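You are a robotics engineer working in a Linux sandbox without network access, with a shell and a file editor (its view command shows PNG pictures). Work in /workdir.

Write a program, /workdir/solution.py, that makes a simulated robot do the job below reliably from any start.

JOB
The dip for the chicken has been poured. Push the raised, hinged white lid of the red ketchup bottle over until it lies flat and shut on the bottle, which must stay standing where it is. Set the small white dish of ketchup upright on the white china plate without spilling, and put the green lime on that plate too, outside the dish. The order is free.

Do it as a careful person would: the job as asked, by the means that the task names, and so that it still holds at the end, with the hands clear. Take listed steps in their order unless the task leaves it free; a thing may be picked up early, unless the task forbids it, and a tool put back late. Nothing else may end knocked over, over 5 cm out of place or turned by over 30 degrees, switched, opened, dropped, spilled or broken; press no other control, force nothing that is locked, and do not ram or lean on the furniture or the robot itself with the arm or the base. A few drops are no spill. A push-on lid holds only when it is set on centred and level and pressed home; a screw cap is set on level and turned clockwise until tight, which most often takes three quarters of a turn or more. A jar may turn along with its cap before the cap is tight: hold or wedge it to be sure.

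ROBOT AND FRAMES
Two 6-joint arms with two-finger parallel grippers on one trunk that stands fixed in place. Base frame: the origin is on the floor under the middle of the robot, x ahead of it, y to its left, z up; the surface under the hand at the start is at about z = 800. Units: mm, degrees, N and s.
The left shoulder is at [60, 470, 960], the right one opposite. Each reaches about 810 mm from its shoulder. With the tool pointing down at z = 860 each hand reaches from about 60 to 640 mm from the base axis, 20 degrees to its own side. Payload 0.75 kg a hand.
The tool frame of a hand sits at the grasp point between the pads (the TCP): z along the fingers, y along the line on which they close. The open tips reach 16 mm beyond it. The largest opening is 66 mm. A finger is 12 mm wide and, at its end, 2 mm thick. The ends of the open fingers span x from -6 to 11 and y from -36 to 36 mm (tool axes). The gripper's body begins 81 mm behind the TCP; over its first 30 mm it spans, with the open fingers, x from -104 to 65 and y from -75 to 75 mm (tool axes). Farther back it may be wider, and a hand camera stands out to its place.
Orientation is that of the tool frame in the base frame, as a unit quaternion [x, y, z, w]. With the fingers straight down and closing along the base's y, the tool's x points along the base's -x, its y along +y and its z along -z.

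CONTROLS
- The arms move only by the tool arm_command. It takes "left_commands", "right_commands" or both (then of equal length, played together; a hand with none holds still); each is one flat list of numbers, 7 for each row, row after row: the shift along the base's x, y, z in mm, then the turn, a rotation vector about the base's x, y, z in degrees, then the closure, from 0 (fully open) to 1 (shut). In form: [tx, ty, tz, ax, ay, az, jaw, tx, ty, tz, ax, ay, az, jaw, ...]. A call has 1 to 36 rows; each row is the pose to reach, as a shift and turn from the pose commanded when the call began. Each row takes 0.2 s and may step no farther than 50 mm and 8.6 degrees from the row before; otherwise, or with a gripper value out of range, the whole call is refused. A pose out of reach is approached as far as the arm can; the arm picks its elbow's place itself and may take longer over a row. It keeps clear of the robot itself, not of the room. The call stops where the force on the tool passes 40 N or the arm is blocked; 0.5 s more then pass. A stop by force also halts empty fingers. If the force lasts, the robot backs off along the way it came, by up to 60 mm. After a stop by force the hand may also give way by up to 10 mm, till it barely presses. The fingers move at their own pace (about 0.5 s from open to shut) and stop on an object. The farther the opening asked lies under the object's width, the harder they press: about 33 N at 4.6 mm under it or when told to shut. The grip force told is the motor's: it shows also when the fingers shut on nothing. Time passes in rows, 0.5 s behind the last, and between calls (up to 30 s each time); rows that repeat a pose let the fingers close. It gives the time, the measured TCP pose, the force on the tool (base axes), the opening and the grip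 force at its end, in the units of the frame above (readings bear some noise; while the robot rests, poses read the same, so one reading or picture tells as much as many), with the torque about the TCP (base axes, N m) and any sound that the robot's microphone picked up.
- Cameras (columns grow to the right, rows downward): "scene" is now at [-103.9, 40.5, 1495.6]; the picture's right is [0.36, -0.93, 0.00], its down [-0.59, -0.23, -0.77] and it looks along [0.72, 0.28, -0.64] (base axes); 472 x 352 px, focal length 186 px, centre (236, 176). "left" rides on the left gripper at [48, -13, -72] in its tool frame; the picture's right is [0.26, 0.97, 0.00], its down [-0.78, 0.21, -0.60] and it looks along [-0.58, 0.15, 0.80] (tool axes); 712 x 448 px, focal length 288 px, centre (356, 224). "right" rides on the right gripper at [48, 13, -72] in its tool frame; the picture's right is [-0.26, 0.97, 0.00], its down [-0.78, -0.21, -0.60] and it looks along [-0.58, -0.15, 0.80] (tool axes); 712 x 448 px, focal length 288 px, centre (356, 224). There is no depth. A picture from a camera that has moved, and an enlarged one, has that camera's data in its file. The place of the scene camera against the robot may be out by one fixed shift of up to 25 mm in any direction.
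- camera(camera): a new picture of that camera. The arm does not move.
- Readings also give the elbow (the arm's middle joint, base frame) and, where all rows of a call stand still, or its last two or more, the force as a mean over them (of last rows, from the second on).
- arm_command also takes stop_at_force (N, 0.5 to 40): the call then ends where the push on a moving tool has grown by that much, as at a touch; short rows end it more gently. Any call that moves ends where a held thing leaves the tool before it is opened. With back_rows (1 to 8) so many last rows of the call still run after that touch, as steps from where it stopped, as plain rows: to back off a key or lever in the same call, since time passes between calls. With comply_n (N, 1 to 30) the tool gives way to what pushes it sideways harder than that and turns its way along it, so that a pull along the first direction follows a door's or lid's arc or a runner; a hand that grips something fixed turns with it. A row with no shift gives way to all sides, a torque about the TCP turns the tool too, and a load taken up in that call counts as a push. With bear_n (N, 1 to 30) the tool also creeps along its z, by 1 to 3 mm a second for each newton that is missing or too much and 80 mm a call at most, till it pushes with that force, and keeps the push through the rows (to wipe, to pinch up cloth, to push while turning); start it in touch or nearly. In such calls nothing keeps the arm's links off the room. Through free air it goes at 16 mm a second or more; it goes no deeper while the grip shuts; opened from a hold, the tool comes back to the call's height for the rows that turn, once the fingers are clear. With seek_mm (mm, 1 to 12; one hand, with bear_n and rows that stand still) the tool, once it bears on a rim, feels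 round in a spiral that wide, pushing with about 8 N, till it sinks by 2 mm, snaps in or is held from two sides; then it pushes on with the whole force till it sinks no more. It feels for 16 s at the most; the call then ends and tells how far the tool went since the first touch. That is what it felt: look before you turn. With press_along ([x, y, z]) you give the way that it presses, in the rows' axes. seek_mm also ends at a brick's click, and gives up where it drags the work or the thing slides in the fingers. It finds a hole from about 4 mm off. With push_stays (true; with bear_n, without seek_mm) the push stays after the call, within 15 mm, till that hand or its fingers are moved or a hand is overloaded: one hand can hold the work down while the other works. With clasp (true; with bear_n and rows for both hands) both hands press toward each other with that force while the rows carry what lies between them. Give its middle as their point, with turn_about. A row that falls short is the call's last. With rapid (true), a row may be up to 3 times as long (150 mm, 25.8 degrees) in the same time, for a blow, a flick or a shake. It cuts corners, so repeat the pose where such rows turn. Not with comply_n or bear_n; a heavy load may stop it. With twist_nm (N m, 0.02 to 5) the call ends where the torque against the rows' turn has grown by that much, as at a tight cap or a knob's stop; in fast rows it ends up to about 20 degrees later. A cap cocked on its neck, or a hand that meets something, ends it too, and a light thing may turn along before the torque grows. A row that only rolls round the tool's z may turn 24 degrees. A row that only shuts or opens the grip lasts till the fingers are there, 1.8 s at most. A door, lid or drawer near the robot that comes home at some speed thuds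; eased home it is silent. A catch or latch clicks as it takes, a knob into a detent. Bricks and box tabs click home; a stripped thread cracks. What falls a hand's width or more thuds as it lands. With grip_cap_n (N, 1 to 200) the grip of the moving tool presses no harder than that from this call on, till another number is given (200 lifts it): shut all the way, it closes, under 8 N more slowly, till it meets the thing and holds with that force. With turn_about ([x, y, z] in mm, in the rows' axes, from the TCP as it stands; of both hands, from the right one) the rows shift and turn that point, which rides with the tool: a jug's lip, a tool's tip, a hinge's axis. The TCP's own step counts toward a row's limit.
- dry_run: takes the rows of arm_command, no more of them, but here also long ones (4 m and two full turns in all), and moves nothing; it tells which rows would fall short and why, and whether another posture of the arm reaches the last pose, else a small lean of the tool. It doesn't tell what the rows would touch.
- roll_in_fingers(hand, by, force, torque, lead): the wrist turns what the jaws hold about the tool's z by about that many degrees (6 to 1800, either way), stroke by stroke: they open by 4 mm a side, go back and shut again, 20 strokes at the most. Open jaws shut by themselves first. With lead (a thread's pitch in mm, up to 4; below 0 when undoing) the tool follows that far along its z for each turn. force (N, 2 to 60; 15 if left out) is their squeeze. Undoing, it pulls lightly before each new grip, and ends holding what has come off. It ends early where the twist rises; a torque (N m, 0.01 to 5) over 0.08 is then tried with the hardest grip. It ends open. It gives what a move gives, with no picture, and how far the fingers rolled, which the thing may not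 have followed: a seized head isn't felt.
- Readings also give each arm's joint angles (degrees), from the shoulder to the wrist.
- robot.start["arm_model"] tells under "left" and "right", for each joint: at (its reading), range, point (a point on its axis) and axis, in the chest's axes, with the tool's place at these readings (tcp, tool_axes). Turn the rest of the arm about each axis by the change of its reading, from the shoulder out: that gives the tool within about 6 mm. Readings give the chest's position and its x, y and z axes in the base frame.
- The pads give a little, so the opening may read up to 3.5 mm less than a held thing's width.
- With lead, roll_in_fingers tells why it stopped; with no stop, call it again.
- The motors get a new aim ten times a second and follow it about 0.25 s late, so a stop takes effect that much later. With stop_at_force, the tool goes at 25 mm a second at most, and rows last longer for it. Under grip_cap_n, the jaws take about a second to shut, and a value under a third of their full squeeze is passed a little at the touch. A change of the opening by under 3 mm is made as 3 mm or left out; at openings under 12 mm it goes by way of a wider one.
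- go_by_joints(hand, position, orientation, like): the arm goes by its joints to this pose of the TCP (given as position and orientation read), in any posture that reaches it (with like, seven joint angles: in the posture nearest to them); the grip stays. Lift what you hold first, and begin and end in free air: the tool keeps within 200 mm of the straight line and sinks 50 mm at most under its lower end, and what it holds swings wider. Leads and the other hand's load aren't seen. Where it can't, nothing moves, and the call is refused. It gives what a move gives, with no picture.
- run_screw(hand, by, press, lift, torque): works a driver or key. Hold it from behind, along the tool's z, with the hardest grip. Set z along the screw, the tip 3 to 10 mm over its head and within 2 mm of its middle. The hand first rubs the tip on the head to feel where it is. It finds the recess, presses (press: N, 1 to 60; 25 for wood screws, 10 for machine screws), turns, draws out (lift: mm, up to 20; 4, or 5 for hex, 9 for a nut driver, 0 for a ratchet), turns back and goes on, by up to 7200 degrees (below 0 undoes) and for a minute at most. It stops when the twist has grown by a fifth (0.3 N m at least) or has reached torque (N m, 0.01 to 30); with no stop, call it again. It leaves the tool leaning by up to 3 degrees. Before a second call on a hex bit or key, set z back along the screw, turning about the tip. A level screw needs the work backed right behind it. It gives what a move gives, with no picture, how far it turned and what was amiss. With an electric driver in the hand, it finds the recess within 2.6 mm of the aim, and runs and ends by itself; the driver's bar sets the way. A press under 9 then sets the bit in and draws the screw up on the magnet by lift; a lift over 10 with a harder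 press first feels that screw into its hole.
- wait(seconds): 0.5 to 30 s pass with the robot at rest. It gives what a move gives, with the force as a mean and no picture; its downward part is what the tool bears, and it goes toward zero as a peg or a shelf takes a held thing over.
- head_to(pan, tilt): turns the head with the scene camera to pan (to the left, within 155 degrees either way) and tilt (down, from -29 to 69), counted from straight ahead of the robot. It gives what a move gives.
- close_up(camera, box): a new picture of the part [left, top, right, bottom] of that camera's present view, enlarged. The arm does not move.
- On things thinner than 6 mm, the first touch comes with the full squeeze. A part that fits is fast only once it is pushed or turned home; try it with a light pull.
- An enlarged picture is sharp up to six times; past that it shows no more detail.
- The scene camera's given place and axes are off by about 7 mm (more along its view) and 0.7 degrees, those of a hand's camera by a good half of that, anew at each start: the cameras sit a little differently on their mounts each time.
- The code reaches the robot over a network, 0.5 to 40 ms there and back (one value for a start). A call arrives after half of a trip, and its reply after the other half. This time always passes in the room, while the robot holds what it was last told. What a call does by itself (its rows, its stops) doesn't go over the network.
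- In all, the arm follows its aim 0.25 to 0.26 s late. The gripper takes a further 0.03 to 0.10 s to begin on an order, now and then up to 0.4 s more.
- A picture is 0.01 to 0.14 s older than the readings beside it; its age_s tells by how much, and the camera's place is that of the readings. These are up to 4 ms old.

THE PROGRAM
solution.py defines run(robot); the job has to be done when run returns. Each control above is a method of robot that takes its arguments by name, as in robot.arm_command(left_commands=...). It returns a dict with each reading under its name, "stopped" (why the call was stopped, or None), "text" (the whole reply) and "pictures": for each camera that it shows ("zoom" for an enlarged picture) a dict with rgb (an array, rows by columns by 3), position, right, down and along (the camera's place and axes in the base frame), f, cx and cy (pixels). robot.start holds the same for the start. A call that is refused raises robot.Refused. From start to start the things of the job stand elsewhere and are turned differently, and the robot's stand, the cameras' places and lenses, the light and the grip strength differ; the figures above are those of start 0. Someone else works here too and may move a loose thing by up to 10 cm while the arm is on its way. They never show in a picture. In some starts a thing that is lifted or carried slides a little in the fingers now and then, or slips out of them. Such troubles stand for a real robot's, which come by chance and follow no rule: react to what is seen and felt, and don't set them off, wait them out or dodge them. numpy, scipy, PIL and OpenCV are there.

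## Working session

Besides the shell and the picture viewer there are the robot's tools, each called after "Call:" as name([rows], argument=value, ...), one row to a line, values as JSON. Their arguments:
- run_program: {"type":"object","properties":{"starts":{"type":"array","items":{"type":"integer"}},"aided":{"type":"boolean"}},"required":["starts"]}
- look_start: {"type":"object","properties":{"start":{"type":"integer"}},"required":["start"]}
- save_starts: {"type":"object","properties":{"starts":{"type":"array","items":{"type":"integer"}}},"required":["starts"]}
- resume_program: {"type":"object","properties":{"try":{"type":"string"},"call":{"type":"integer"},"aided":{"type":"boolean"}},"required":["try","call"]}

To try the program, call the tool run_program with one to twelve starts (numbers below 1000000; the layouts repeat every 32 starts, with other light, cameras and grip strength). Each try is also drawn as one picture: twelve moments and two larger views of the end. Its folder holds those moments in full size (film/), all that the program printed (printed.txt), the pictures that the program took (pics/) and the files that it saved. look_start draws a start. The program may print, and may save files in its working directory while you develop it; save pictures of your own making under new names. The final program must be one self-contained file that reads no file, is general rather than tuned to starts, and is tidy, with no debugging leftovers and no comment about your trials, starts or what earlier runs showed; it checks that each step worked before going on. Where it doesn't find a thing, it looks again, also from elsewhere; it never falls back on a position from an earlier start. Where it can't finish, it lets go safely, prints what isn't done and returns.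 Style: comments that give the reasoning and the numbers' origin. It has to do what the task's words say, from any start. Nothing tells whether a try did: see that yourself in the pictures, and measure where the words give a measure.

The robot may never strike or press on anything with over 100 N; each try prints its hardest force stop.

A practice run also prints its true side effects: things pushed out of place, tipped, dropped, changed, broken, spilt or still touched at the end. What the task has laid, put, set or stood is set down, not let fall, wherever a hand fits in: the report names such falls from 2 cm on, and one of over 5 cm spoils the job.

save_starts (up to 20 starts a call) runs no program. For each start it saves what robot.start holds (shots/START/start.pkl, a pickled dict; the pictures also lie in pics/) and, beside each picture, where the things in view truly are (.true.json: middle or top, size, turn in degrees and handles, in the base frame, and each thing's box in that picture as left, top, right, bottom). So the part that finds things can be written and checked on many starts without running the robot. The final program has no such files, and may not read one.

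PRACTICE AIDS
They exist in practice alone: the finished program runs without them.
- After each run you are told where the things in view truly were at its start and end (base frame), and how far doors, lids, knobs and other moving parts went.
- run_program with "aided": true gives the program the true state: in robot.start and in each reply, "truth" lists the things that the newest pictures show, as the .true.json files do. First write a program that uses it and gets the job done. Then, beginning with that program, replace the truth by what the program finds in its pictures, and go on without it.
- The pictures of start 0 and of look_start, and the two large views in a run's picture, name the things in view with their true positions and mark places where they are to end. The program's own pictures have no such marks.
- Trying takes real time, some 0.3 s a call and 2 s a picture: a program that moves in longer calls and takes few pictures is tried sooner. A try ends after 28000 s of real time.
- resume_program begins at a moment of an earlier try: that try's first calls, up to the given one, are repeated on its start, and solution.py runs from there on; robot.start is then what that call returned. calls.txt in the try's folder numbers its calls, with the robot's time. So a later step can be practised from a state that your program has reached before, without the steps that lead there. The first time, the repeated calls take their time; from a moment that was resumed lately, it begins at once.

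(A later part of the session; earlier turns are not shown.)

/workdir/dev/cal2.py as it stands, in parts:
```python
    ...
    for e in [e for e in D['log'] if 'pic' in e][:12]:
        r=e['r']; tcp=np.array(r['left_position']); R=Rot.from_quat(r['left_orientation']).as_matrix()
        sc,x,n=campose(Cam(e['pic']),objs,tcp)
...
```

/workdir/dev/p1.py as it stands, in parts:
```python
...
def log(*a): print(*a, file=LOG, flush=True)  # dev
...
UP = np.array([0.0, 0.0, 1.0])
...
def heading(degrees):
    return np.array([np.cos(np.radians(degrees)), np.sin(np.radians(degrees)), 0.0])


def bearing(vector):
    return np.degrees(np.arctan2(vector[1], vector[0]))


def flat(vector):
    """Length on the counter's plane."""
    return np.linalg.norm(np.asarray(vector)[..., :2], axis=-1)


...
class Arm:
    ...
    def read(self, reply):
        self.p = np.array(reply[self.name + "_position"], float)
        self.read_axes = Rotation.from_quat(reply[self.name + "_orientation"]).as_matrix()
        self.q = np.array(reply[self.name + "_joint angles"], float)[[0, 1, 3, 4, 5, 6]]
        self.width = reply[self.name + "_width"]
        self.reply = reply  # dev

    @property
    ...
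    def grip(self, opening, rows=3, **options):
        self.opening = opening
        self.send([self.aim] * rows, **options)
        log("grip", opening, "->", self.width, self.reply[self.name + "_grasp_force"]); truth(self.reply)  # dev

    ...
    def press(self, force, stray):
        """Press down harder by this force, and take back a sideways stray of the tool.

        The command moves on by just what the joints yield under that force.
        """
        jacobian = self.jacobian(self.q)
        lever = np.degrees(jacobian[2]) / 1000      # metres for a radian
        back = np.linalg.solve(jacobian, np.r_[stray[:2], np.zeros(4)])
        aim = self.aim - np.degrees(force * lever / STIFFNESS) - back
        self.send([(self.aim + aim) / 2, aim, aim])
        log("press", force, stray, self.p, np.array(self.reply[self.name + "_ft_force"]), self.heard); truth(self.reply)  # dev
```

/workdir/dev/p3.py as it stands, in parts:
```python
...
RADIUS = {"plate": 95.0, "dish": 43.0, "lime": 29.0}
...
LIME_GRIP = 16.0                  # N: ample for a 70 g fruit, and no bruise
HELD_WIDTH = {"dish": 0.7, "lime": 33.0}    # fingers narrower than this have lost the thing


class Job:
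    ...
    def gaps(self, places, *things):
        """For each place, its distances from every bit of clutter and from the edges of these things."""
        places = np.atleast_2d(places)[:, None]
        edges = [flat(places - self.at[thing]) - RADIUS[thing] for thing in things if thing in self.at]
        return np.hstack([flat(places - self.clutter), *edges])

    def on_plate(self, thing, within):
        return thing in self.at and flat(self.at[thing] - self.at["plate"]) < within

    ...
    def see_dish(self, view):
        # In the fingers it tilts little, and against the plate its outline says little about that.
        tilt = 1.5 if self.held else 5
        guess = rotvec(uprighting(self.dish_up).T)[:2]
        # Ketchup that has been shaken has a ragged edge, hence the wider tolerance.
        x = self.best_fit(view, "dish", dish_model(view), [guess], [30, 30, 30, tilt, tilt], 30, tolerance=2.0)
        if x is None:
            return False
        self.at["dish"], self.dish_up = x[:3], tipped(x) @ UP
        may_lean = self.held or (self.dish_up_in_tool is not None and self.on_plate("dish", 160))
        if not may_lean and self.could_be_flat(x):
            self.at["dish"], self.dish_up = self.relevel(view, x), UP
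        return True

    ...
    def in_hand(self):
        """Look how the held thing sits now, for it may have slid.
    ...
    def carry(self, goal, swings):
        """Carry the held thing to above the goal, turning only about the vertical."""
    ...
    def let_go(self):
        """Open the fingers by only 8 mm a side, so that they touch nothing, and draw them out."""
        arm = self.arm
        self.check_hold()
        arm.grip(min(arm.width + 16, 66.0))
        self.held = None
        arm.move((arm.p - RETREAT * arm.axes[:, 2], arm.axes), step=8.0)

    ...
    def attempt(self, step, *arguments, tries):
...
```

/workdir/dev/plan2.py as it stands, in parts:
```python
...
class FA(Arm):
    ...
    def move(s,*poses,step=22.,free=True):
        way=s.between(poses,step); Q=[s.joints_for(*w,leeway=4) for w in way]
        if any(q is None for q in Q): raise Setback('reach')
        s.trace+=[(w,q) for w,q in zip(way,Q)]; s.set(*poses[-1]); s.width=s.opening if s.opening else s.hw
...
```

```bash
cd /workdir; sed -n 361,720p dev/p3.py
```

```text
        options = [(self.swinging(lean(self.hinge - side * (90 - skew), tilt) @ turn(UP, 180)),
                    (skew / 7) ** 2 + ((tilt - 70) / 8) ** 2)
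                   for side, skew, tilt in product((1, -1), (0, 7, 14), (62, 68, 74))]
        above, axes = self.choose(options, "swing the lid", touching=True)[0]
        self.travel(above, axes)
        # With the wrist held out sideways the readings are off anew, by up to 25 mm.
        self.check_cap(35, [self.lid_angle], play=0.3)
        # The joints' play and friction shift the hand as they turn round, so the last
        # look comes after they have begun to move the way of the swing.
        above, astride, behind = self.swinging(axes)[:3]
        arm.move(above, astride, step=10.0)
        arm.move(behind, step=5.0)
        self.check_cap(15, [self.lid_angle], play=2.0)
        if "truth" in self.robot.start:  # dev
            for k in (slice(3, 6), slice(6, 10), slice(10, 12), slice(12, 14)):  # dev
                arm.move(*self.swinging(arm.axes)[k], step=5.0, free=False); self.look()  # dev
        else:  # dev
            arm.move(*self.swinging(arm.axes)[3:], step=5.0, free=False)
        self.lid_angle = 12.0
        arm.move((arm.p + 45 * UP, arm.axes), step=12.0)

    def pressing(self, gap, tilt):
        """The shut fingers' lower corner 33 mm from the hinge: good leverage, yet over the bottle's foot.

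        They lean straight away from the shoulder, where the wrist is stiffest.
        """
        tip = self.on_lid(0, 33, gap)
        axes = lean(self.arm.towards(tip), tilt)
        return tip - axes @ [5, 0, 16], axes

    def hover_over_lid(self):
        """Measure the cap from right above it, where the hand's errors cancel; gives the fingers' tilt."""
        arm = self.arm
        poses = self.choose([([self.pressing(gap, tilt) for gap in (34, 16)], tilt / 15)
                             for tilt in range(38, 60, 3)], "press the lid", touching=True)
        arm.opening = 0.0
        arm.move(*poses, step=12.0)
        self.check_cap(18, [0, 12], play=20)
        return np.degrees(np.arccos(-poses[1][1][2, 2]))

    def press_lid(self, tilt):
        """The catch's force is unknown: press a little harder each time, till it clicks."""
        arm = self.arm
        arm.move(self.pressing(6, tilt), self.pressing(-3, tilt), step=3.0, free=False)
        rest, touch = arm.aim, arm.p
        for more in (2, 2, 2, 2, 2, 3, 3, 3, 3):
            if "click" in arm.heard or np.linalg.norm(arm.p - touch) > 9:   # or the bottle gives way
                break
            arm.press(more, 0.7 * (arm.p - touch))
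        arm.send(np.linspace(arm.aim, rest, 4)[1:])

    def lid_is_shut(self):
        """In the pictures a shut lid measures about -1.5 degrees, and one resting on its catch 3 to 5."""
        return self.lid_angle < (2.5 if "click" in self.arm.heard else 0.5)

    def shut_lid(self):
        arm = self.arm
        self.find_cap()
        if self.lid_angle > 20:
            arm.heard = ""
            from_aside = self.at["bottle"], arm.level
            self.swing_lid()
            self.at["bottle"], arm.level = from_aside
            self.find_cap()
            if self.lid_angle > 20:
                raise Setback("the lid has not swung over")
        tilt = self.hover_over_lid()
        if not self.lid_is_shut():
            arm.heard = ""
            self.press_lid(tilt)
            self.hover_over_lid()
        if not self.lid_is_shut():
            raise Setback("the lid is still open")
        self.done.add("lid")
        arm.move((arm.p + 25 * UP, arm.axes))

    # ---- picking up

    def dish_poses(self, axes):
        """To look from, to start in from, and to pinch the wall.  axes lean like the wall."""
        out, tilt = heading(bearing(-axes[:, 2])), uprighting(self.dish_up).T
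        pinch = PINCH[0] * out + PINCH[1] * UP - 16 * axes[:, 2]
        return [(self.at["dish"] + tilt @ p, tilt @ axes)
                for p in (110 * UP + 20 * out, pinch - 30 * axes[:, 2], pinch)]

    def finger_gap(self, thing, places):
        """The least room at these places beside the thing; the plate counts unless the thing is on it."""
        others = RADIUS.keys() - {thing} - ({"plate"} if self.on_plate(thing, 80) else set())
        return self.gaps(places, *others).min()

    def dish_vantage(self):
        """The dish is wider than the gripper opens, so it is taken by the wall, on a free side."""
        options = []
        for out in range(0, 360, 15):
            gap = self.finger_gap("dish", self.at["dish"] + 62 * heading(out))
            for roll in (90, -90):
                axes = lean(out + 180, WALL_SLOPE) @ turn(UP, roll)
                options.append((self.dish_poses(axes), (max(45 - gap, 0) / 10) ** 2))
        p, axes = self.choose(options, "the dish")[0]
        self.grasp_axes = uprighting(self.dish_up) @ axes
        return p, axes

    def pick_dish(self):
        arm = self.arm
        self.find("dish", self.dish_vantage, self.see_dish)
        arm.opening = 24.0
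        arm.move(self.dish_poses(self.grasp_axes)[1], step=15.0)
        # Stopping short once lets the last millimetres be measured and made without turning round.
        for short, within in ((6.0, 20), (0.0, 9)):
            expected = self.at["dish"]
            if not self.see_dish(self.look()) or flat(self.at["dish"] - expected) > within:
                raise Setback("the dish is not where it was")
            p, axes = self.dish_poses(self.grasp_axes)[2]
            arm.move((p - short * axes[:, 2], axes), step=8.0)
        self.dish_up_in_tool = arm.axes.T @ self.dish_up
        self.take("dish", force=200)

    def lime_poses(self, axes):
        """To look from, to start in from, and to grip.

        The tips end 10 mm under the lime's middle: deep enough to hold, and
        above the plate's slope when they open again.
        """
        grip = self.at["lime"] + (LIME_HEIGHT / 2 - 10) * UP - 16 * axes[:, 2]
        return [(grip - back * axes[:, 2], axes) for back in (90, 48, 0)]

    def lime_vantage(self):
        """The fingers close across the lime's short axis, unless there is no room for them there.

        They lean only if the reach needs it.
        """
        options = []
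        for turned_by in range(0, 360, 15):
            towards, skew = self.lime_heading + turned_by, (turned_by + 90) % 180 - 90
            gap = self.finger_gap("lime", self.at["lime"] + np.outer([-35, 35], heading(towards + 90)))
            options += [(self.lime_poses(lean(towards, tilt)),
                         (tilt / 12) ** 2 + abs(skew) / 5 + (max(18 - gap, 0) / 2) ** 2)
                        for tilt in (0, 12, -12, 24, -24)]
        p, self.grasp_axes = self.choose(options, "the lime")[0]
        return p, self.grasp_axes

    def pick_lime(self):
        arm = self.arm
        self.find("lime", self.lime_vantage, self.see_lime)
        self.travel(*self.lime_vantage())
        arm.move(self.lime_poses(self.grasp_axes)[1], step=15.0)
        expected = self.at["lime"]
        if not self.see_lime(self.look()) or flat(self.at["lime"] - expected) > 15:
            raise Setback("the lime is not where it was")
        p, axes = self.lime_poses(self.grasp_axes)[2]
        arm.move((p - 36 * axes[:, 2], axes), (p, axes), step=8.0)
        self.take("lime", force=LIME_GRIP)

    def take(self, thing, force):
        """Grip the thing between the fingers and lift it a little."""
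        arm = self.arm
        arm.grip(0.0, rows=6, grip_cap_n=force)
        if arm.width < HELD_WIDTH[thing]:
            raise Setback("the fingers missed the " + thing)
        self.held, self.taken_from = thing, self.at[thing]
        self.in_tool = arm.axes.T @ (self.at[thing] - arm.p)
        arm.move((arm.p + 14 * UP, arm.axes), step=5.0)

    # ---- carrying and setting down

    def check_hold(self):
        """A thing that has left the fingers will be sought on the counter below them."""
        arm, thing = self.arm, self.held
        self.at[thing] = arm.p + arm.axes @ self.in_tool
        if arm.width < HELD_WIDTH[thing]:
            self.at[thing][2], self.held = self.taken_from[2], None
            raise Setback("the %s has slipped out of the fingers" % thing)

    def in_hand(self):
        """Look how the held thing sits now, for it may have slid.

        Gives the view, and a function for the hand's pose that has the thing
        level at a place, swung about the vertical by some degrees.
        """
        self.check_hold()
        arm, thing, view = self.arm, self.held, self.look()
        axes = arm.axes
        if thing == "dish":
            self.dish_up = axes @ self.dish_up_in_tool
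            self.see_dish(view)
            self.dish_up_in_tool = axes.T @ self.dish_up
            axes = uprighting(self.dish_up) @ axes
            view.hide(self.at[thing] + DISH)
        else:
            self.lime_heading = bearing(axes[:, 0])
            self.see_lime(view)
            view.hide(self.at[thing] + LIME_HEIGHT / 2 * UP + LIME)
        self.in_tool = arm.axes.T @ (self.at[thing] - arm.p)
        offset = axes @ self.in_tool
        log(thing, "in hand", self.in_tool, "up", self.dish_up * 57.3)  # dev
        return view, lambda place, swing=0.0: (place - turn(UP, swing) @ offset, turn(UP, swing) @ axes)

    def routes(self, start, goal):
        """Ways for the held thing from above start to above goal, each with its extra cost.

        The good ones stay low and go round what stands near; the last goes over it.
        """
        thing, ground = self.held, self.at["plate"][2]
        other = "lime" if thing == "dish" else "dish"
        ends = self.gaps([start, goal], other).min(0) - 3
        across = heading(bearing(goal - start) + 90)
        found = []
        for share, aside in product((0.5, 0.35, 0.65, 0.2, 0.8), range(-150, 151, 25)):
            corner = start + share * (goal - start) + aside * across
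            way = np.r_[np.linspace(start, corner, 7)[:-1], np.linspace(corner, goal, 7)]
            gaps = self.gaps(way, other).min(0)
            # Only that counts which the way comes nearer to than its ends do.
            margin = gaps[gaps < ends].min(initial=np.inf) - RADIUS[thing]
            if margin > 15 and way[:, 0].min() >= min(start[0], goal[0], FRONT):
                detour = flat(np.diff(way, axis=0)).sum() - flat(goal - start)
                found.append((way, LOW_CARRY, detour / 30 + (max(40 - margin, 0) / 12) ** 2))
        found = sorted(found, key=lambda route: route[2])[:3]
        found.append((np.linspace(start, goal, 13), HIGH_CARRY, 15.0))
        return [(way * [1, 1, 0] + (ground + height) * UP, extra) for way, height, extra in found]

    def carry(self, goal, swings):
        """Carry the held thing to above the goal, turning only about the vertical."""
        arm, thing = self.arm, self.held
        pose_at = self.in_hand()[1]
        options = []
        for (way, detour), (swing, extra) in product(self.routes(self.at[thing], goal), swings):
            poses = list(map(pose_at, way, np.linspace(0, swing, len(way))))
            p, axes = pose_at(goal, swing)
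            options.append((poses + [(p, axes), (p - RETREAT * axes[:, 2], axes)], detour + extra))
        poses = self.choose(options, "carry the " + thing)[:-2]
        log("carry height", poses[0][0][2] - arm.p[2] + self.at[thing][2] - self.at["plate"][2], np.array([e for w, e in self.routes(self.at[thing], goal)]))  # dev
        arm.move(poses[0], step=8.0)
        arm.move(*poses[2::2], step=14.0)

    def let_go(self):
        """Open the fingers by only 8 mm a side, so that they touch nothing, and draw them out."""
        arm = self.arm
        self.check_hold()
        arm.grip(min(arm.width + 16, 66.0))
        self.held = None
        arm.move((arm.p - RETREAT * arm.axes[:, 2], arm.axes), step=8.0)

    def goal(self, thing):
        """The dish goes to the plate's far side, square to the bottle, and the lime across from it."""
        plate, dish = self.at["plate"], self.dish_on_plate
        if dish is None:
            side = heading(bearing(self.at.get("bottle", plate - [0, 1, 0]) - plate) + 90)
            dish = DISH_OFF_MIDDLE * side * np.sign(side[0])
        if thing == "dish":
            if "lime" in self.done:
                dish = DISH_OFF_MIDDLE * heading(bearing(plate - self.at["lime"]))
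            return plate + dish + PLATE_FLOOR * UP
        # From 34 mm off the middle on, the plate's slope lifts the lime by its outer end.
        lime = dish - LIME_FROM_DISH * heading(bearing(dish))
        return plate + lime + (PLATE_FLOOR + 0.5 * max(flat(lime) - 34, 0)) * UP

    def place(self):
        arm, thing = self.arm, self.held
        if thing == "dish":
            swings = [(a, (a / 60) ** 2) for a in range(-150, 151, 15)]
        else:
            # One end points at the dish, so that neither finger comes between the two.
            along = (bearing(self.goal(thing) - self.at["plate"]) - bearing(arm.axes[:, 0]) + 90) % 180 - 90
            swings = [(along + a + skew, (skew / 8) ** 2) for a in (0, -180, 180) for skew in (0, -15, 15)]
        self.carry(self.goal(thing), swings)
        # The last aim lies a little under the plate's floor, so that the thing is sure to stand.
        for gap in (18.0, -2.5):
            view, pose_at = self.in_hand()
            expected = self.at["plate"]
            seen = self.see_plate(view)
            if not seen:
                self.survey("plate")
            if not seen or flat(self.at["plate"] - expected) > 15:
                raise Setback("the plate is not where it was")
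            arm.move(pose_at(self.goal(thing) + gap * UP), step=4.0, free=gap > 0)
        self.see_plate(self.in_hand()[0])  # dev
        self.let_go()

    def put_back(self):
        """Return what the hand still holds to where it stood."""
        if self.held:
            self.carry(self.taken_from, [(a, (a / 60) ** 2) for a in range(-150, 151, 15)])
            self.arm.move(self.in_hand()[1](self.taken_from - 2.5 * UP), step=4.0, free=False)
            self.let_go()

    # ---- checking

    def check_plate(self):
        """Look at the plate, and note which things are on it as they should be."""
        view = self.find("plate", self.over_plate, self.see_plate)
        self.done -= {"dish", "lime"}
        self.dish_on_plate = None
        dish_seen = self.on_plate("dish", 150) and self.see_dish(view)
        if self.on_plate("lime", 150) and self.see_lime(view) and self.on_plate("lime", 75):
            log("lime on plate", self.at["lime"] - self.at["plate"], flat(self.at["lime"] - self.at["dish"]))  # dev
            if not dish_seen or flat(self.at["lime"] - self.at["dish"]) > 55:   # else it is in the dish
                self.done.add("lime")
        if dish_seen and self.on_plate("dish", 45) and flat(self.dish_up) < np.sin(np.radians(10)):
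            log("dish on plate", self.at["dish"] - self.at["plate"], self.dish_up * 57.3)  # dev
            if "lime" in self.done or not self.on_plate("dish", 12):    # else the lime has no room
                self.dish_on_plate = (self.at["dish"] - self.at["plate"]) * [1, 1, 0]
                self.done.add("dish")

    def serve(self, thing):
        """Bring the thing to the plate, unless a look shows that it has got there."""
        if not self.held:
            self.check_plate()
            if thing in self.done:
                return
            self.pick_dish() if thing == "dish" else self.pick_lime()
        self.place()
        self.check_plate()
        if thing not in self.done:
            raise Setback("the %s is not well on the plate" % thing)

    def attempt(self, step, *arguments, tries):
        for _ in range(tries):
            try:
                step(*arguments)
                return True
            except (Setback, self.robot.Refused) as trouble:
                print("%s: %s" % (step.__name__, trouble))
                log("SETBACK", step.__name__, trouble)  # dev
        return False


TASKS = {"lid": "the bottle's lid is not shut", "dish": "the dish is not on the plate",
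         "lime": "the lime is not on the plate"}


def run(robot):
    job = Job(robot)
    if job.attempt(job.take_arms, tries=2):
        job.attempt(job.survey, "plate", "dish", "lime", "bottle", tries=1)
        job.attempt(job.calibrate, tries=2)
        job.attempt(job.shut_lid, tries=4)
        # Twice round, in case setting one thing down has pushed the other.
        for thing in ("dish", "lime") * 2:
            if thing not in job.done and not job.held and not job.attempt(job.serve, thing, tries=10):
                job.attempt(job.put_back, tries=3)
        job.attempt(job.stand_clear, tries=2)
    for task, complaint in TASKS.items():
        if task not in job.done:
            print("Not done: " + complaint)
_run = run  # dev
class Spy:  # dev
    def __init__(self, robot): self.r = robot  # dev
    def __getattr__(self, name):  # dev
        f = getattr(self.r, name)  # dev
        if name in ("start", "Refused"): return f  # dev
        def g(**k):  # dev
            out = f(**k); LAST.clear(); LAST.update(out); return out  # dev
        return g  # dev
def run(robot):  # dev
    try: _run(Spy(robot))  # dev
    finally: pickle.dump(dict(pics=PICS, data=DATA), open("log.pkl", "wb"))  # dev
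```

```bash
cd /workdir/dev; cat ed.py; for i in 1 2 3; do cp p$i.py p${i}_v5.py; done
python - <<'EOF'
s = open('p3.py').read()
def sub(a, b):
    global s
    assert s.count(a) == 1, (s.count(a), a)
    s = s.replace(a, b)
sub('''        may_lean = self.held or (self.dish_up_in_tool is not None and self.on_plate("dish", 160))
''', '''        may_lean = self.held or self.on_plate("dish", 140)      # on the plate's slope or rim
''')
sub('''        return self.gaps(places, *others).min()
''', '''        return self.gaps(places, *others).min(initial=np.inf)
''')
sub('''        """Return what the hand still holds to where it stood."""
        if self.held:
            self.carry(self.taken_from, [(a, (a / 60) ** 2) for a in range(-150, 151, 15)])
            self.arm.move(self.in_hand()[1](self.taken_from - 2.5 * UP), step=4.0, free=False)
            self.let_go()
''', '''        """Set what the hand still holds down where it stood or, failing that, where it is."""
        if self.held:
            self.attempt(self.carry, self.taken_from, ANY_SWING, tries=1)
        if self.held:
            pose_at = self.in_hand()[1]
            below = np.r_[self.at[self.held][:2], self.taken_from[2] - 2.5]
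            self.arm.move(pose_at(below), step=4.0, free=False)
            self.let_go()
''')
sub('''            swings = [(a, (a / 60) ** 2) for a in range(-150, 151, 15)]
''', '''            swings = ANY_SWING
''')
sub('''HELD_WIDTH = {"dish": 0.7, "lime": 33.0}    # fingers narrower than this have lost the thing
''', '''HELD_WIDTH = {"dish": 0.7, "lime": 33.0}    # fingers narrower than this have lost the thing
ANY_SWING = [(a, (a / 60) ** 2) for a in range(-150, 151, 15)]      # turns on the way, with their costs
''')
open('p3.py', 'w').write(s)
EOF
cd ..; ls; cat sum.py; ls runs 2>/dev/null | tail -5
```

```text
def sub(s,old,new):
    assert s.count(old)==1,(s.count(old),old)
    return s.replace(old,new)
def block(s,a,b,new):
    i=s.index(a); j=s.index(b,i); return s[:i]+new+s[j:]
dev
last.sh
mm.py
mont.py
moved.py
pics
runs
shots
slips.py
solution.py
start0
sum.py
tab.py
import sys,glob,re
# sum.py RUNPREFIX [pattern]: short summary of each try
pat=sys.argv[2] if len(sys.argv)>2 else r'SETBACK|!!|press \d|on plate|grip|TRUE|mount'
for d in sorted(glob.glob(f'/workdir/runs/{sys.argv[1]}*')):
    print('==',d.split('/')[-1])
    for l in open(d+'/log.txt'):
        if re.search(pat,l): print(re.sub(r' +',' ',re.sub(r' q \[.*','',l.rstrip()))[:170])
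021_start107
021_start108
021_start109
021_start110
021_start111
```

```bash
cd /workdir/dev; cat > test_tail.py <<'EOF'

# ---- test harness: wrong beliefs stand in for moved things
_Job = Job
class Job(_Job):
    def __init__(self, robot):
        super().__init__(robot); self.fired = set()
        self.rng = np.random.default_rng(int(abs(robot.start["left_position"][0]) * 10))
    def shift(self, thing, by):
        others = RADIUS.keys() - {thing}
        opts = [self.at[thing] + by * heading(a) for a in self.rng.uniform(0, 360, 24)]
        opts = [o for o in opts if 240 < o[0] < 560 and o[1] > 0] or opts
        gaps = [min(self.gaps(o, *others).min(), RADIUS.get(thing, 45) + 15) for o in opts]
        new = opts[int(np.argmax(gaps))]
        log("INJECT", thing, self.at[thing], "->", new, max(gaps)); self.at[thing] = new
    def once(self, key):
        if key in self.fired or key[0] not in MODE: return False
        self.fired.add(key); return True
    def find(self, thing, vantage, see):
        if thing in self.at and self.once(("far", thing)) and thing != "bottle": self.shift(thing, 100)
        if thing == "bottle" and self.once(("bottle", thing)): self.shift(thing, 80)
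        view = super().find(thing, vantage, see)
        if thing in ("dish", "lime") and self.once(("near", thing)): self.shift(thing, self.rng.uniform(50, 100))
        return view
    def place(self):
        if self.once(("plate", self.held)): self.shift("plate", self.rng.uniform(50, 100))
        if self.once(("rim", self.held)):
            thing = self.held
            r = self.rng.uniform(*RIM)
            goal = self.at["plate"] + r * heading(bearing(self.at[thing] - self.at["plate"]))
            log("INJECT drop", thing, r)
            self.carry(goal, [(0, 0)]); self.arm.grip(self.arm.width + 8); self.arm.grip(0.0, rows=5)
        super().place()
EOF
cat > mktest.sh <<'EOF'
#!/bin/bash
cd /workdir/dev; (cat p1.py p2.py p3.py; echo "MODE = '$1'.split(','); RIM = ${2:-(60, 110)}"; cat test_tail.py) > ../solution.py; python -c "import ast;ast.parse(open('/workdir/solution.py').read())"
EOF
chmod +x mktest.sh; ./mktest.sh far,near
```

```text
(no output)
```

Call:
run_program(starts=[1,4,22,27])

```text
start 1: the program ran to its end; ended at 170 s after 103 calls; force stops 0; side effects: none; picture: runs/022_start1/film.png
truly, at the start (base frame, mm): tomato ketchup bottle flip lid middle [431.0, 7.0, 1014.0], turned to 110.0 degrees (shut 0.0, open 150.0); dip dish middle [427.0, 396.0, 815.0], turned 150.0 degrees; serving plate middle [430.0, 187.0, 812.0], turned -90.0 degrees; lime middle [272.0, 227.0, 823.0], turned -135.0 degrees; skimmer middle [624.0, -305.0, 1054.0], turned 136.0 degrees; fried drumstick middle [615.0, -562.0, 936.0], turned -90.0 degrees; fried thigh middle [644.0, -495.0, 943.0], turned -90.0 degrees; left burner knob middle [575.0, -400.0, 858.0], turned to -0.0 degrees (shut 0.0, open 170.0); mesh colander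 middle [659.0, -552.0, 945.0], turned -90.0 degrees; long fried chicken piece middle [715.0, -386.0, 1072.0], turned -90.0 degrees; middle burner knob middle [567.0, -630.0, 858.0], turned to -0.0 degrees (shut 0.0, open 170.0); tomato ketchup bottle middle [400.0, 7.0, 898.0], turned -90.0 degrees; small fried chicken piece middle [692.0, -477.0, 944.0], turned -89.0 degrees; fried drumstick middle [681.0, -553.0, 938.0], turned -90.0 degrees; fried thigh middle [665.0, -611.0, 938.0], turned -90.0 degrees
truly, at the end (base frame, mm): tomato ketchup bottle flip lid middle [400.0, 7.0, 1000.0], turned to -0.0 degrees (shut 0.0, open 150.0); dip dish middle [457.0, 178.0, 822.0], turned 86.0 degrees; serving plate middle [430.0, 187.0, 812.0], turned -90.0 degrees; lime middle [388.0, 200.0, 836.0], turned -13.0 degrees; garlic bulb middle [540.0, 502.0, 826.0], turned -90.0 degrees; skimmer middle [624.0, -305.0, 1054.0], turned 136.0 degrees; fried drumstick middle [615.0, -562.0, 936.0], turned -90.0 degrees; fried thigh middle [644.0, -495.0, 943.0], turned -90.0 degrees; left burner knob middle [575.0, -400.0, 858.0], turned to -0.0 degrees (shut 0.0, open 170.0); mesh colander middle [659.0, -552.0, 945.0], turned -90.0 degrees; onion middle [590.0, 577.0, 839.0], turned -90.0 degrees; long fried chicken piece middle [715.0, -386.0, 1072.0], turned -90.0 degrees; middle burner knob middle [567.0, -630.0, 858.0], turned to -0.0 degrees (shut 0.0, open 170.0); small fried chicken piece middle [692.0, -477.0, 944.0], turned -89.0 degrees; fried drumstick middle [681.0, -553.0, 938.0], turned -90.0 degrees
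truly, parts that move: tomato ketchup bottle flip lid turns from 0 (shut) to 150 (open) degrees: 110 at the start, -0 to 110 on the way, -0 at the end; left burner knob turns from 0 (shut) to 170 (open) degrees: -0 at the start, -0 to -0 on the way, -0 at the end; middle burner knob turns from 0 (shut) to 170 (open) degrees: -0 at the start, -0 to -0 on the way, -0 at the end; top left unit drawer slides from 0 (shut) to 595 (open) mm: 0 at the start, 0 to 0 on the way, 0 at the end; second left unit drawer slides from 0 (shut) to 595 (open) mm: 0 at the start, 0 to 0 on the way, 0 at the end
serve: the dish is not where it was
serve: the lime is not where it was

start 4: the program ran to its end; ended at 169 s after 107 calls; force stops 0; side effects: none; picture: runs/022_start4/film.png
truly, at the start (base frame, mm): tomato ketchup bottle flip lid middle [430.0, -31.0, 1014.0], turned to 110.0 degrees (shut 0.0, open 150.0); dip dish middle [492.0, 319.0, 815.0], turned 97.0 degrees; serving plate middle [430.0, 149.0, 812.0], turned -90.0 degrees; lime middle [292.0, 292.0, 823.0], turned -94.0 degrees; fried drumstick middle [615.0, -562.0, 936.0], turned -90.0 degrees; middle burner knob middle [567.0, -630.0, 858.0], turned to -0.0 degrees (shut 0.0, open 170.0); fried thigh middle [665.0, -611.0, 938.0], turned -90.0 degrees; mesh colander middle [659.0, -552.0, 945.0], turned -90.0 degrees; fried thigh middle [644.0, -495.0, 943.0], turned -90.0 degrees; right burner knob middle [561.0, -793.0, 858.0], turned to -0.0 degrees (shut 0.0, open 170.0); fried drumstick middle [681.0, -553.0, 938.0], turned -90.0 degrees; tomato ketchup bottle middle [400.0, -31.0, 898.0], turned -90.0 degrees; small fried chicken piece middle [692.0, -477.0, 944.0],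 turned -89.0 degrees; small fried chicken piece middle [715.0, -524.0, 935.0], turned -90.0 degrees; left burner knob middle [575.0, -400.0, 858.0], turned to -0.0 degrees (shut 0.0, open 170.0); skimmer middle [624.0, -305.0, 1054.0], turned 136.0 degrees
truly, at the end (base frame, mm): tomato ketchup bottle flip lid middle [400.0, -31.0, 1000.0], turned to -0.0 degrees (shut 0.0, open 150.0); dip dish middle [459.0, 148.0, 822.0], turned 94.0 degrees; serving plate middle [430.0, 149.0, 812.0], turned -90.0 degrees; lime middle [387.0, 150.0, 836.0], turned 1.0 degrees; fried drumstick middle [615.0, -562.0, 936.0], turned -90.0 degrees; middle burner knob middle [567.0, -630.0, 858.0], turned to -0.0 degrees (shut 0.0, open 170.0); fried thigh middle [665.0, -611.0, 938.0], turned -90.0 degrees; mesh colander middle [659.0, -552.0, 945.0], turned -90.0 degrees; fried thigh middle [644.0, -495.0, 943.0], turned -90.0 degrees; right burner knob middle [561.0, -793.0, 858.0], turned to -0.0 degrees (shut 0.0, open 170.0); fried drumstick middle [681.0, -553.0, 938.0], turned -90.0 degrees; garlic bulb middle [540.0, 464.0, 826.0], turned -90.0 degrees; small fried chicken piece middle [692.0, -477.0, 944.0], turned -89.0 degrees; small fried chicken piece middle [715.0, -524.0, 935.0], turned -90.0 degrees; left burner knob middle [575.0, -400.0, 858.0], turned to -0.0 degrees (shut 0.0, open 170.0); skimmer middle [624.0, -305.0, 1054.0], turned 136.0 degrees
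truly, parts that move: tomato ketchup bottle flip lid turns from 0 (shut) to 150 (open) degrees: 110 at the start, -0 to 110 on the way, -0 at the end; middle burner knob turns from 0 (shut) to 170 (open) degrees: -0 at the start, -0 to -0 on the way, -0 at the end; right burner knob turns from 0 (shut) to 170 (open) degrees: -0 at the start, -0 to -0 on the way, -0 at the end; left burner knob turns from 0 (shut) to 170 (open) degrees: -0 at the start, -0 to -0 on the way, -0 at the end; top left unit drawer slides from 0 (shut) to 595 (open) mm: 0 at the start, 0 to 0 on the way, 0 at the end; red pressure pin slides from 0 (shut) to 7 (open) mm: -0 at the start, -0 to -0 on the way, -0 at the end; second left unit drawer slides from 0 (shut) to 595 (open) mm: 0 at the start, 0 to 0 on the way, 0 at the end
serve: the dish is not where it was
serve: the lime is not where it was

start 22: the program ran to its end; ended at 187 s after 126 calls; force stops 0; side effects: none; picture: runs/022_start22/film.png
truly, at the start (base frame, mm): tomato ketchup bottle flip lid middle [481.0, -58.0, 1014.0], turned to 110.0 degrees (shut 0.0, open 150.0); dip dish middle [479.0, 375.0, 815.0], turned 17.0 degrees; serving plate middle [486.0, 158.0, 812.0], turned -89.0 degrees; lime middle [335.0, 267.0, 823.0], turned 20.0 degrees; tomato ketchup bottle middle [450.0, -58.0, 898.0], turned -90.0 degrees; skimmer middle [674.0, -355.0, 1054.0], turned 136.0 degrees; left burner knob middle [625.0, -450.0, 858.0], turned to -0.0 degrees (shut 0.0, open 170.0); fried drumstick middle [665.0, -612.0, 936.0], turned -90.0 degrees
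truly, at the end (base frame, mm): tomato ketchup bottle flip lid middle [450.0, -58.0, 1000.0], turned to -0.0 degrees (shut 0.0, open 150.0); dip dish middle [514.0, 158.0, 821.0], turned 29.0 degrees; serving plate middle [486.0, 158.0, 812.0], turned -89.0 degrees; lime middle [443.0, 158.0, 836.0], turned 4.0 degrees; garlic bulb middle [590.0, 437.0, 826.0], turned -90.0 degrees; skimmer middle [674.0, -355.0, 1054.0], turned 136.0 degrees; left burner knob middle [625.0, -450.0, 858.0], turned to -0.0 degrees (shut 0.0, open 170.0)
truly, parts that move: tomato ketchup bottle flip lid turns from 0 (shut) to 150 (open) degrees: 110 at the start, -0 to 110 on the way, -0 at the end; left burner knob turns from 0 (shut) to 170 (open) degrees: -0 at the start, -0 to -0 on the way, -0 at the end; top left unit drawer slides from 0 (shut) to 595 (open) mm: 0 at the start, 0 to 0 on the way, 0 at the end; second left unit drawer slides from 0 (shut) to 595 (open) mm: 0 at the start, 0 to 0 on the way, 0 at the end
serve: the dish is not where it was
serve: the arm was stopped: stopped in row 5 (left hand): the held thing left the tool; the commanded pose is now the measured one
serve: the dish has slipped out of the fingers
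serve: the lime is not where it was

start 27: the program ran to its end; ended at 175 s after 110 calls; force stops 1, the hardest at 40 N; side effects: none; picture: runs/022_start27/film.png
truly, at the start (base frame, mm): tomato ketchup bottle flip lid middle [481.0, -82.0, 1014.0], turned to 110.0 degrees (shut 0.0, open 150.0); dip dish middle [533.0, 314.0, 815.0], turned -139.0 degrees; serving plate middle [475.0, 104.0, 812.0], turned 93.0 degrees; lime middle [324.0, 197.0, 823.0], turned 171.0 degrees; middle burner knob middle [617.0, -630.0, 858.0], turned to -0.0 degrees (shut 0.0, open 170.0); fried drumstick middle [665.0, -562.0, 936.0], turned -90.0 degrees; tomato ketchup bottle middle [450.0, -82.0, 898.0], turned -90.0 degrees
truly, at the end (base frame, mm): tomato ketchup bottle flip lid middle [450.0, -82.0, 1000.0], turned to -0.0 degrees (shut 0.0, open 150.0); dip dish middle [500.0, 103.0, 821.0], turned -155.0 degrees; serving plate middle [475.0, 104.0, 812.0], turned 93.0 degrees; lime middle [432.0, 104.0, 835.0], turned -172.0 degrees; garlic bulb middle [590.0, 413.0, 826.0], turned -90.0 degrees; middle burner knob middle [617.0, -630.0, 858.0], turned to -0.0 degrees (shut 0.0, open 170.0); fried drumstick middle [665.0, -562.0, 936.0], turned -90.0 degrees; onion middle [640.0, 488.0, 839.0], turned -90.0 degrees
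truly, parts that move: tomato ketchup bottle flip lid turns from 0 (shut) to 150 (open) degrees: 110 at the start, -0 to 110 on the way, -0 at the end; middle burner knob turns from 0 (shut) to 170 (open) degrees: -0 at the start, -0 to -0 on the way, -0 at the end; top left unit drawer slides from 0 (shut) to 595 (open) mm: 0 at the start, 0 to 0 on the way, 0 at the end; left burner knob turns from 0 (shut) to 170 (open) degrees: -0 at the start, -0 to -0 on the way, -0 at the end; second left unit drawer slides from 0 (shut) to 595 (open) mm: 0 at the start, 0 to 0 on the way, 0 at the end; third left unit drawer slides from 0 (shut) to 595 (open) mm: 0 at the start, 0 to 0 on the way, 0 at the end
shut_lid: the arm was stopped: stopped in row 3 (left hand): the force on the tool passed its limit at 40 N (the readings are from after the stop); the commanded pose is now the measured one
serve: the dish is not where it was
serve: the lime is not where it was
```

```bash
cd /workdir; grep -n -B14 -A12 'SETBACK shut_lid' runs/022_start27/log.txt | cut -c1-230; python sum.py 022 'INJECT|SETBACK|FAILED|survey'
```

```text
36-  t=37.2 to [ 397.4  -73.5 1090. ] err [ 0.4 -0.7 -0.7] [-0.  0. -0.] F [-0.2 -1.3 -8.4] w 66.0 q [48 26 75 76 36 93] [ 0 -1 -1 -1  1  1]
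37-  t=51.7 to [ 436.3  -28.3 1069.7] err [0.2 1.8 2.3] [0.1 0.  0.3] F [ 22.5 -23.3   9.6] w 66.0 q [ 46  34  46  24  68 -40] [-1 -1  1  1 -1 -1]
38-see cap #8 [451.2 -91.9 793.5   0.1   1.6 360.2   8.9] 78 85  
39-choose press the lid 3 3.24
40-  t=54.3 to [ 433.6  -84.5 1031.8] err [-1.   1.  15.1] [-0.9 -0.3  0.7] F [ 10.2 -15.8   6.9] w 0.0 q [57 36 50 -3 48  2] [ 1 -1  1 -1 -1  1]
41-see cap #9 [457.6 -85.9 793.4  -1.4   2.5 360.8   7.4] 69 86  
42-  t=57.8 to [ 439.9  -78.6 1012.6] err [ 3.6 -1.2  8.2] [-1.5 -0.8  0.2] F [ 14.6 -19.6  15.9] w 0.0 q [56 36 55 -2 42  1] [-1  1  1  1 -1 -1]
43-press 2 [0. 0. 0.] [ 443.8  -79.1 1020.5] [-2.8  4.4  9.8] 
44-press 2 [ 0.2  0.5 -0.2] [ 443.4  -78.9 1020.4] [ 8.1 -9.4 18.7] 
45-press 2 [-0.1  0.6 -0.3] [ 443.7  -78.2 1020.5] [ 6.8 -8.7 21.4] 
46-press 2 [ 0.1  1.1 -0.2] [ 442.7  -76.3 1020.8] [-8.4 15.3 15.3] 
47-press 2 [-0.6  2.4  0. ] [ 443.   -76.3 1020.8] [-13.6  22.6  16.9] 
48-press 3 [-0.3  2.4  0. ] [ 442.1  -76.8 1020.7] [-16.1  25.3  20.3] 
49-   !! ['heard: click', 'stopped in row 3 (left hand): the force on the tool passed its limit at 40 N (the readings are from after the stop); the commanded pose is now the measured one'] stopped in row 3 (left hand): the force o
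50:SETBACK shut_lid the arm was stopped: stopped in row 3 (left hand): the force on the tool passed its limit at 40 N (the readings are from after the stop); the commanded pose is now the measured one
51-choose look at the cap 7 2.86
52-  t=68.7 to [ 433.4  -32.1 1071.5] err [ 1.1 -0.4 -8.8] [0.5 0.3 0. ] F [ 0.8 -1.3 -7.9] w 65.5 q [ 49  35  44  13  67 -25] [-1 -1 -1  1  1 -1]
53-see cap #10 [453.7 -90.2 794.   -0.3   1.9 358.6  -1.6] 74 74  
54-choose press the lid 3 3.25
55-  t=71.2 to [ 436.   -82.9 1032.2] err [-0.8  1.5  9.5] [-0.4 -0.2 -0.1] F [ 12.9 -18.6   6.1] w 0.0 q [56 36 51 -2 48  0] [ 1 -1  1 -1 -1  1]
56-see cap #11 [457.3 -86.1 793.2  -0.8   2.5 358.9  -1.7] 73 74  
57-  t=72.4 to [ 435.2  -81.4 1066.7] err [ 0.4 -0.1  0.1] [ 0.1 -0.6 -0.3] F [-12.5  18.3  -6. ] w 0.0 q [56 37 45 -2 53  0] [ 0  1 -1  0  1 -1]
58-choose the plate 0 0.0
59-  t=76.6 to [427.5 124.2 967.6] err [-0.5  0.7 -8.4] [0.7 0.7 0.2] F [ 20.3 -19.7   3.1] w 66.0 q [44 33 61 -3 89  3] [-1 -1  1  0 -1  1]
60-see plate #12 [475.4 100.1 801.1  -0.9   1.2] 60 60  
61-level [-2.1 -0.7  0. ]
62-INJECT dish [535.7 323.9 800. ] -> [461.9 256.4 800. ] 58.0
== 022_start1
survey plate [440. 185. 800.] 0.99
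survey dish [434. 395. 800.] 0.88
survey lime [278. 224. 800.] 0.97
survey bottle [410. 2. 800.] 0.97
INJECT plate [440. 185. 800.] -> [507.2 259.1 800. ] 110.0
INJECT dish [426.6 387.8 800. ] -> [431.2 487.7 800. ] 58.0
INJECT dish [426.9 393.7 799.4] -> [353.5 409.5 799.4] 58.0
see dish #14 [ 83.5 139.5 799.4 0. 0. ] 0 0 searched FAILED
SETBACK serve the dish is not where it was
INJECT lime [270.6 216.8 800. ] -> [256.4 315.8 800. ] 44.0
INJECT lime [266.9 221.6 805.5] -> [259.2 171.7 805.5] 44.0
SETBACK serve the lime is not where it was
== 022_start22
survey plate [500. 176. 800.] 0.96
survey dish [491. 395. 800.] 0.81
survey lime [344. 284. 800.] 0.85
survey bottle [464. -46. 800.] 0.97
INJECT plate [500. 176. 800.] -> [412. 128.4 800. ] 110.0
INJECT dish [477.8 375.4 800. ] -> [379.6 394.3 800. ] 58.0
INJECT dish [483.5 377.4 801.1] -> [470.9 326.8 801.1] 58.0
SETBACK serve the dish is not where it was
SETBACK serve the arm was stopped: stopped in row 5 (left hand): the held thing left the tool; the commanded pose is now the measured one
SETBACK serve the dish has slipped out of the fingers
INJECT lime [330.8 264.4 800. ] -> [421.1 307.3 800. ] 44.0
see lime #30 [481.1 400.3 800. 0. ] 0 24 searched FAILED
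survey lime [332. 266. 800.] 0.86
INJECT lime [338.8 270.2 806.1] -> [271.8 294.1 806.1] 44.0
SETBACK serve the lime is not where it was
== 022_start27
survey plate [491. 116. 800.] 0.94
survey dish [551. 332. 800.] 0.83
survey lime [335. 209. 800.] 0.94
survey bottle [467. -82. 800.] 0.97
INJECT plate [491. 116. 800.] -> [473.1 214.4 800. ] 98.05780328508067
SETBACK shut_lid the arm was stopped: stopped in row 3 (left hand): the force on the tool passed its limit at 40 N (the readings are from after the stop); the commanded p
INJECT dish [535.7 323.9 800. ] -> [461.9 256.4 800. ] 58.0
INJECT dish [535.3 314.8 800.6] -> [469.2 367.8 800.6] 58.0
SETBACK serve the dish is not where it was
INJECT lime [319.7 200.9 800. ] -> [295.3 103.9 800. ] 44.0
INJECT lime [324.3 197.6 801.3] -> [291.8 242.6 801.3] 44.0
SETBACK serve the lime is not where it was
== 022_start4
survey plate [428. 155. 800.] 0.97
survey dish [491. 329. 800.] 0.88
survey lime [287. 302. 800.] 0.91
survey bottle [398. -31. 800.] 0.96
INJECT plate [428. 155. 800.] -> [525.5 132.7 800. ] 110.0
INJECT dish [494.2 317.3 800. ] -> [408.8 369.3 800. ] 58.0
INJECT dish [494.5 317.8 797.7] -> [433.1 315.1 797.7] 58.0
SETBACK serve the dish is not where it was
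INJECT lime [290.2 290.3 800. ] -> [286.8 390.3 800. ] 44.0
INJECT lime [295.4 293.2 805.4] -> [318.3 366.2 805.4] 44.0
SETBACK serve the lime is not where it was
```

```bash
cd /workdir; python - <<'EOF'
import glob,re,numpy as np
for d in sorted(glob.glob('runs/01[6-9]*')+glob.glob('runs/02*')):
    try: L=open(d+'/log.txt').read().split('\n')
    except: continue
    tot=0;F=[];last=None;q=None;n=0
    for i,l in enumerate(L):
        m=re.match(r'press (\d+) (?:\[[^\]]*\] )?\[([^\]]*)\] \[([^\]]*)\](.*)',l)
        if m:
            if q is None:
                for k in range(i,0,-1):
                    mm=re.search(r' q \[([^\]]*)\]',L[k])
                    if mm: q=mm.group(1).split(); break
            tot+=int(m.group(1)); f=np.array(m.group(3).split(),float); F.append(f); last=m.group(4)
    if F: print(d[5:], 'tot',tot,'maxF %.0f'%max(np.linalg.norm(f) for f in F),'maxFz %.0f'%max(f[2] for f in F),'elbow',q[2],last.strip()[-12:])
    else: print(d[5:],'no press')
EOF
```

```text
016_start10 tot 6 maxF 15 maxFz 10 elbow 54 heard: click
016_start12 no press
016_start13 tot 20 maxF 23 maxFz 23 elbow 84 heard: click
016_start2 tot 12 maxF 20 maxFz 20 elbow 80 heard: click
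016_start3 no press
016_start4 tot 20 maxF 21 maxFz 20 elbow 65 heard: click
016_start5 tot 2 maxF 15 maxFz 13 elbow 55 heard: click
016_start8 tot 2 maxF 17 maxFz 15 elbow 76 heard: click
017_start19 tot 12 maxF 21 maxFz 17 elbow 57 heard: click
017_start27 tot 43 maxF 39 maxFz 31 elbow 54 
017_start3 no press
017_start4 tot 20 maxF 33 maxFz 27 elbow 65 heard: click
017_start5 tot 20 maxF 18 maxFz 13 elbow 55 heard: click
017_start8 tot 6 maxF 20 maxFz 17 elbow 74 heard: click
018_start32 tot 20 maxF 33 maxFz 26 elbow 59 heard: click
018_start36 tot 6 maxF 16 maxFz 14 elbow 66 heard: click
018_start38 tot 30 maxF 31 maxFz 26 elbow 56 heard: click
018_start39 tot 156 maxF 36 maxFz 35 elbow 75 
018_start40 tot 20 maxF 29 maxFz 26 elbow 75 heard: click
018_start59 tot 20 maxF 22 maxFz 21 elbow 55 heard: click
019_start39 no press
019_start41 tot 2 maxF 13 maxFz 13 elbow 81 heard: click
019_start43 tot 30 maxF 24 maxFz 17 elbow 62 heard: click
019_start46 tot 12 maxF 23 maxFz 22 elbow 90 heard: click
019_start47 tot 12 maxF 21 maxFz 17 elbow 76 heard: click
019_start48 tot 59 maxF 36 maxFz 29 elbow 60 heard: click
019_start49 tot 20 maxF 31 maxFz 23 elbow 57 heard: click
019_start50 tot 59 maxF 26 maxFz 22 elbow 59 heard: click
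020_start20 tot 13 maxF 22 maxFz 11 elbow 58 heard: click
020_start21 tot 4 maxF 19 maxFz 18 elbow 89 heard: click
020_start25 tot 6 maxF 20 maxFz 19 elbow 92 heard: click
020_start28 tot 13 maxF 29 maxFz 22 elbow 64 heard: click
020_start41 tot 4 maxF 20 maxFz 17 elbow 80 heard: click
020_start54 tot 6 maxF 27 maxFz 20 elbow 59 heard: click
020_start55 no press
020_start58 tot 2 maxF 16 maxFz 6 elbow 63 heard: click
020_start61 tot 13 maxF 24 maxFz 23 elbow 62 heard: click
021_start100 tot 10 maxF 29 maxFz 21 elbow 66 heard: click
021_start101 tot 6 maxF 27 maxFz 11 elbow 57 heard: click
021_start102 tot 8 maxF 31 maxFz 24 elbow 58 heard: click
021_start103 tot 2 maxF 11 maxFz 11 elbow 74 heard: click
021_start104 tot 6 maxF 23 maxFz 19 elbow 76 heard: click
021_start105 tot 4 maxF 15 maxFz 14 elbow 81 heard: click
021_start106 tot 16 maxF 26 maxFz 21 elbow 55 heard: click
021_start107 tot 8 maxF 18 maxFz 8 elbow 61 heard: click
021_start108 no press
021_start109 tot 6 maxF 23 maxFz 20 elbow 84 heard: click
021_start110 tot 2 maxF 12 maxFz 12 elbow 92 heard: click
021_start111 tot 4 maxF 19 maxFz 18 elbow 75 heard: click
022_start1 no press
022_start22 tot 13 maxF 29 maxFz 28 elbow 58 heard: click
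022_start27 tot 13 maxF 36 maxFz 21 elbow 55 
022_start4 tot 6 maxF 26 maxFz 22 elbow 66 heard: click
```

```bash
cd /workdir; for r in 021_start106 020_start20 022_start22 020_start28 021_start102 021_start100 020_start61; do echo == $r; grep -h '^press' runs/$r/log.txt | sed 's/  */ /g' | cut -c1-110; done
```

```text
== 021_start106
press 2 [0. 0. 0.] [ 387.5 -102.3 1027.2] [ 10.5 -18.2 7.7] 
press 2 [ 0.3 0.8 -0.1] [ 386.8 -101.5 1027. ] [ 1.4 -0.4 4.1] 
press 2 [-0.2 1.3 -0.2] [ 386.5 -100.4 1027. ] [-0.7 1.9 5.8] 
press 2 [-0.4 2.1 -0.2] [ 385.3 -100.3 1027.1] [-5.9 12.2 7.7] 
press 2 [-1.3 2.2 -0.1] [ 386.8 -101.9 1026.9] [-8.9 17.2 8. ] 
press 3 [-0.2 1. -0.3] [ 386.8 -101.7 1026.6] [-9.1 17.7 13.5] 
press 3 [-0.2 1.2 -0.5] [ 386.6 -101.8 1024.6] [-7. 12.9 21. ] heard: click
== 020_start20
press 2 [0. 0. 0.] [ 331.7 -105.3 1027.1] [ 8.3 -18.4 8.8] 
press 2 [-0.1 0.1 -0.1] [ 331.1 -104.7 1026.7] [ 4.4 -15.9 10.6] 
press 2 [-0.5 0.6 -0.3] [ 330.8 -103.5 1026.6] [1. 1.3 5.9] 
press 2 [-0.7 1.4 -0.4] [ 328.9 -103.1 1026.7] [-8.4 14.3 4.7] 
press 2 [-2. 1.7 -0.3] [ 330.5 -104.4 1026.3] [-7.5 14.5 7.7] 
press 3 [-0.9 0.8 -0.6] [ 330.6 -104.5 1024.3] [-8.8 16.7 11. ] heard: click
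== 022_start22
press 2 [0. 0. 0.] [ 447.8 -53.7 1018.5] [ 8.3 -9.6 15.6] 
press 2 [ 1. 1. -0.2] [ 447.4 -52.6 1018.4] [-4.9 8.7 9.1] 
press 2 [ 0.7 1.8 -0.3] [ 446.9 -52.2 1018.5] [-9.4 16. 11.2] 
press 2 [ 0.3 2.1 -0.2] [ 446.1 -53. 1018.7] [ 1.8 1.8 21.4] 
press 2 [-0.2 1.5 -0.1] [ 445. -53.8 1018.5] [-9.9 16.8 17.5] 
press 3 [-1. 1. -0.2] [ 444.8 -53.5 1017. ] [-1.2 4.5 28.5] heard: click
== 020_start28
press 2 [0. 0. 0.] [ 387.4 -57. 1030. ] [ 6.3 -13.7 18. ] 
press 2 [-0.1 0. -0.3] [ 386.9 -56. 1029.4] [ 6.4 -11.1 21.5] 
press 2 [-0.5 0.7 -0.7] [ 386.3 -55.1 1029.3] [-7. 7.6 11.9] 
press 2 [-0.9 1.3 -0.8] [ 386.1 -55.2 1029.1] [-4.3 3. 19.9] 
press 2 [-1. 1.3 -0.9] [ 386.4 -55.6 1028.9] [-12.9 17.6 14.7] 
press 3 [-0.8 1. -1. ] [ 386.4 -55.7 1026.9] [-12.5 19.1 17.8] heard: click
== 021_start102
press 2 [0. 0. 0.] [ 451.1 -60.6 1019. ] [ 9.2 -13. 14.9] 
press 2 [ 0.8 0.6 -0.3] [ 451.6 -60.1 1018.7] [ 11.6 -15.6 20.7] 
press 2 [ 1.2 0.9 -0.5] [ 451.7 -58.5 1018.6] [ 13. -14.7 23.6] 
press 2 [ 1.3 2. -0.6] [ 447.6 -60.3 1017. ] [ 0. 0.4 17.5] heard: click
== 021_start100
press 2 [0. 0. 0.] [ 394.8 -31.9 1018.5] [-3.2 4.6 10.4] 
press 2 [ 0.1 0.7 -0.2] [ 394. -31.4 1018.4] [ 6.2 -12. 21.4] 
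press 2 [-0.4 1. -0.3] [ 393. -30.6 1018.3] [-3.7 6.9 17.5] 
press 2 [-1.1 1.6 -0.3] [ 393. -30.5 1018.4] [-9.7 14.6 15.1] 
press 2 [-1.1 1.7 -0.3] [ 393. -30.6 1016.4] [-13.1 21.3 15.3] heard: click
== 020_start61
press 2 [0. 0. 0.] [ 384.9 -58. 1027.3] [ 11.1 -19.1 10.3] 
press 2 [-0.1 0.1 -0.1] [ 384.4 -57.4 1026.9] [ 9.8 -17.9 12.7] 
press 2 [-0.5 0.6 -0.4] [ 383.8 -56.4 1026.9] [ 5.7 -10.6 14.2] 
press 2 [-0.9 1.3 -0.4] [ 383.2 -56.1 1027.1] [-9.3 11. 4.9] 
press 2 [-1.3 1.5 -0.3] [ 383.4 -56.4 1026.9] [-2.7 2.9 14. ] 
press 3 [-1.2 1.3 -0.4] [ 383.5 -57.2 1024.3] [-1.3 -1.9 23.1] heard: click
```

```bash
cd /workdir/dev; python - <<'EOF'
from ed import sub
s = open('p1.py').read()
s = sub(s, '''        self.width = reply[self.name + "_width"]
''', '''        self.width = reply[self.name + "_width"]
        self.force = np.array(reply[self.name + "_ft_force"], float)
''')
s = sub(s, '''        The command moves on by just what the joints yield under that force.
        """
''', '''        The command moves on by just what the joints yield under that force.  Near
        full reach their friction reads as up to 30 N sideways, so the pull back
        is not raised past 20 N, lest the sum stop the call at 40.
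        """
        if self.force[:2] @ stray[:2] > 20 * flat(stray):
            stray = np.zeros(3)
''')
open('p1.py', 'w').write(s)
EOF
./mktest.sh plate,bottle
```

```text
(no output)
```

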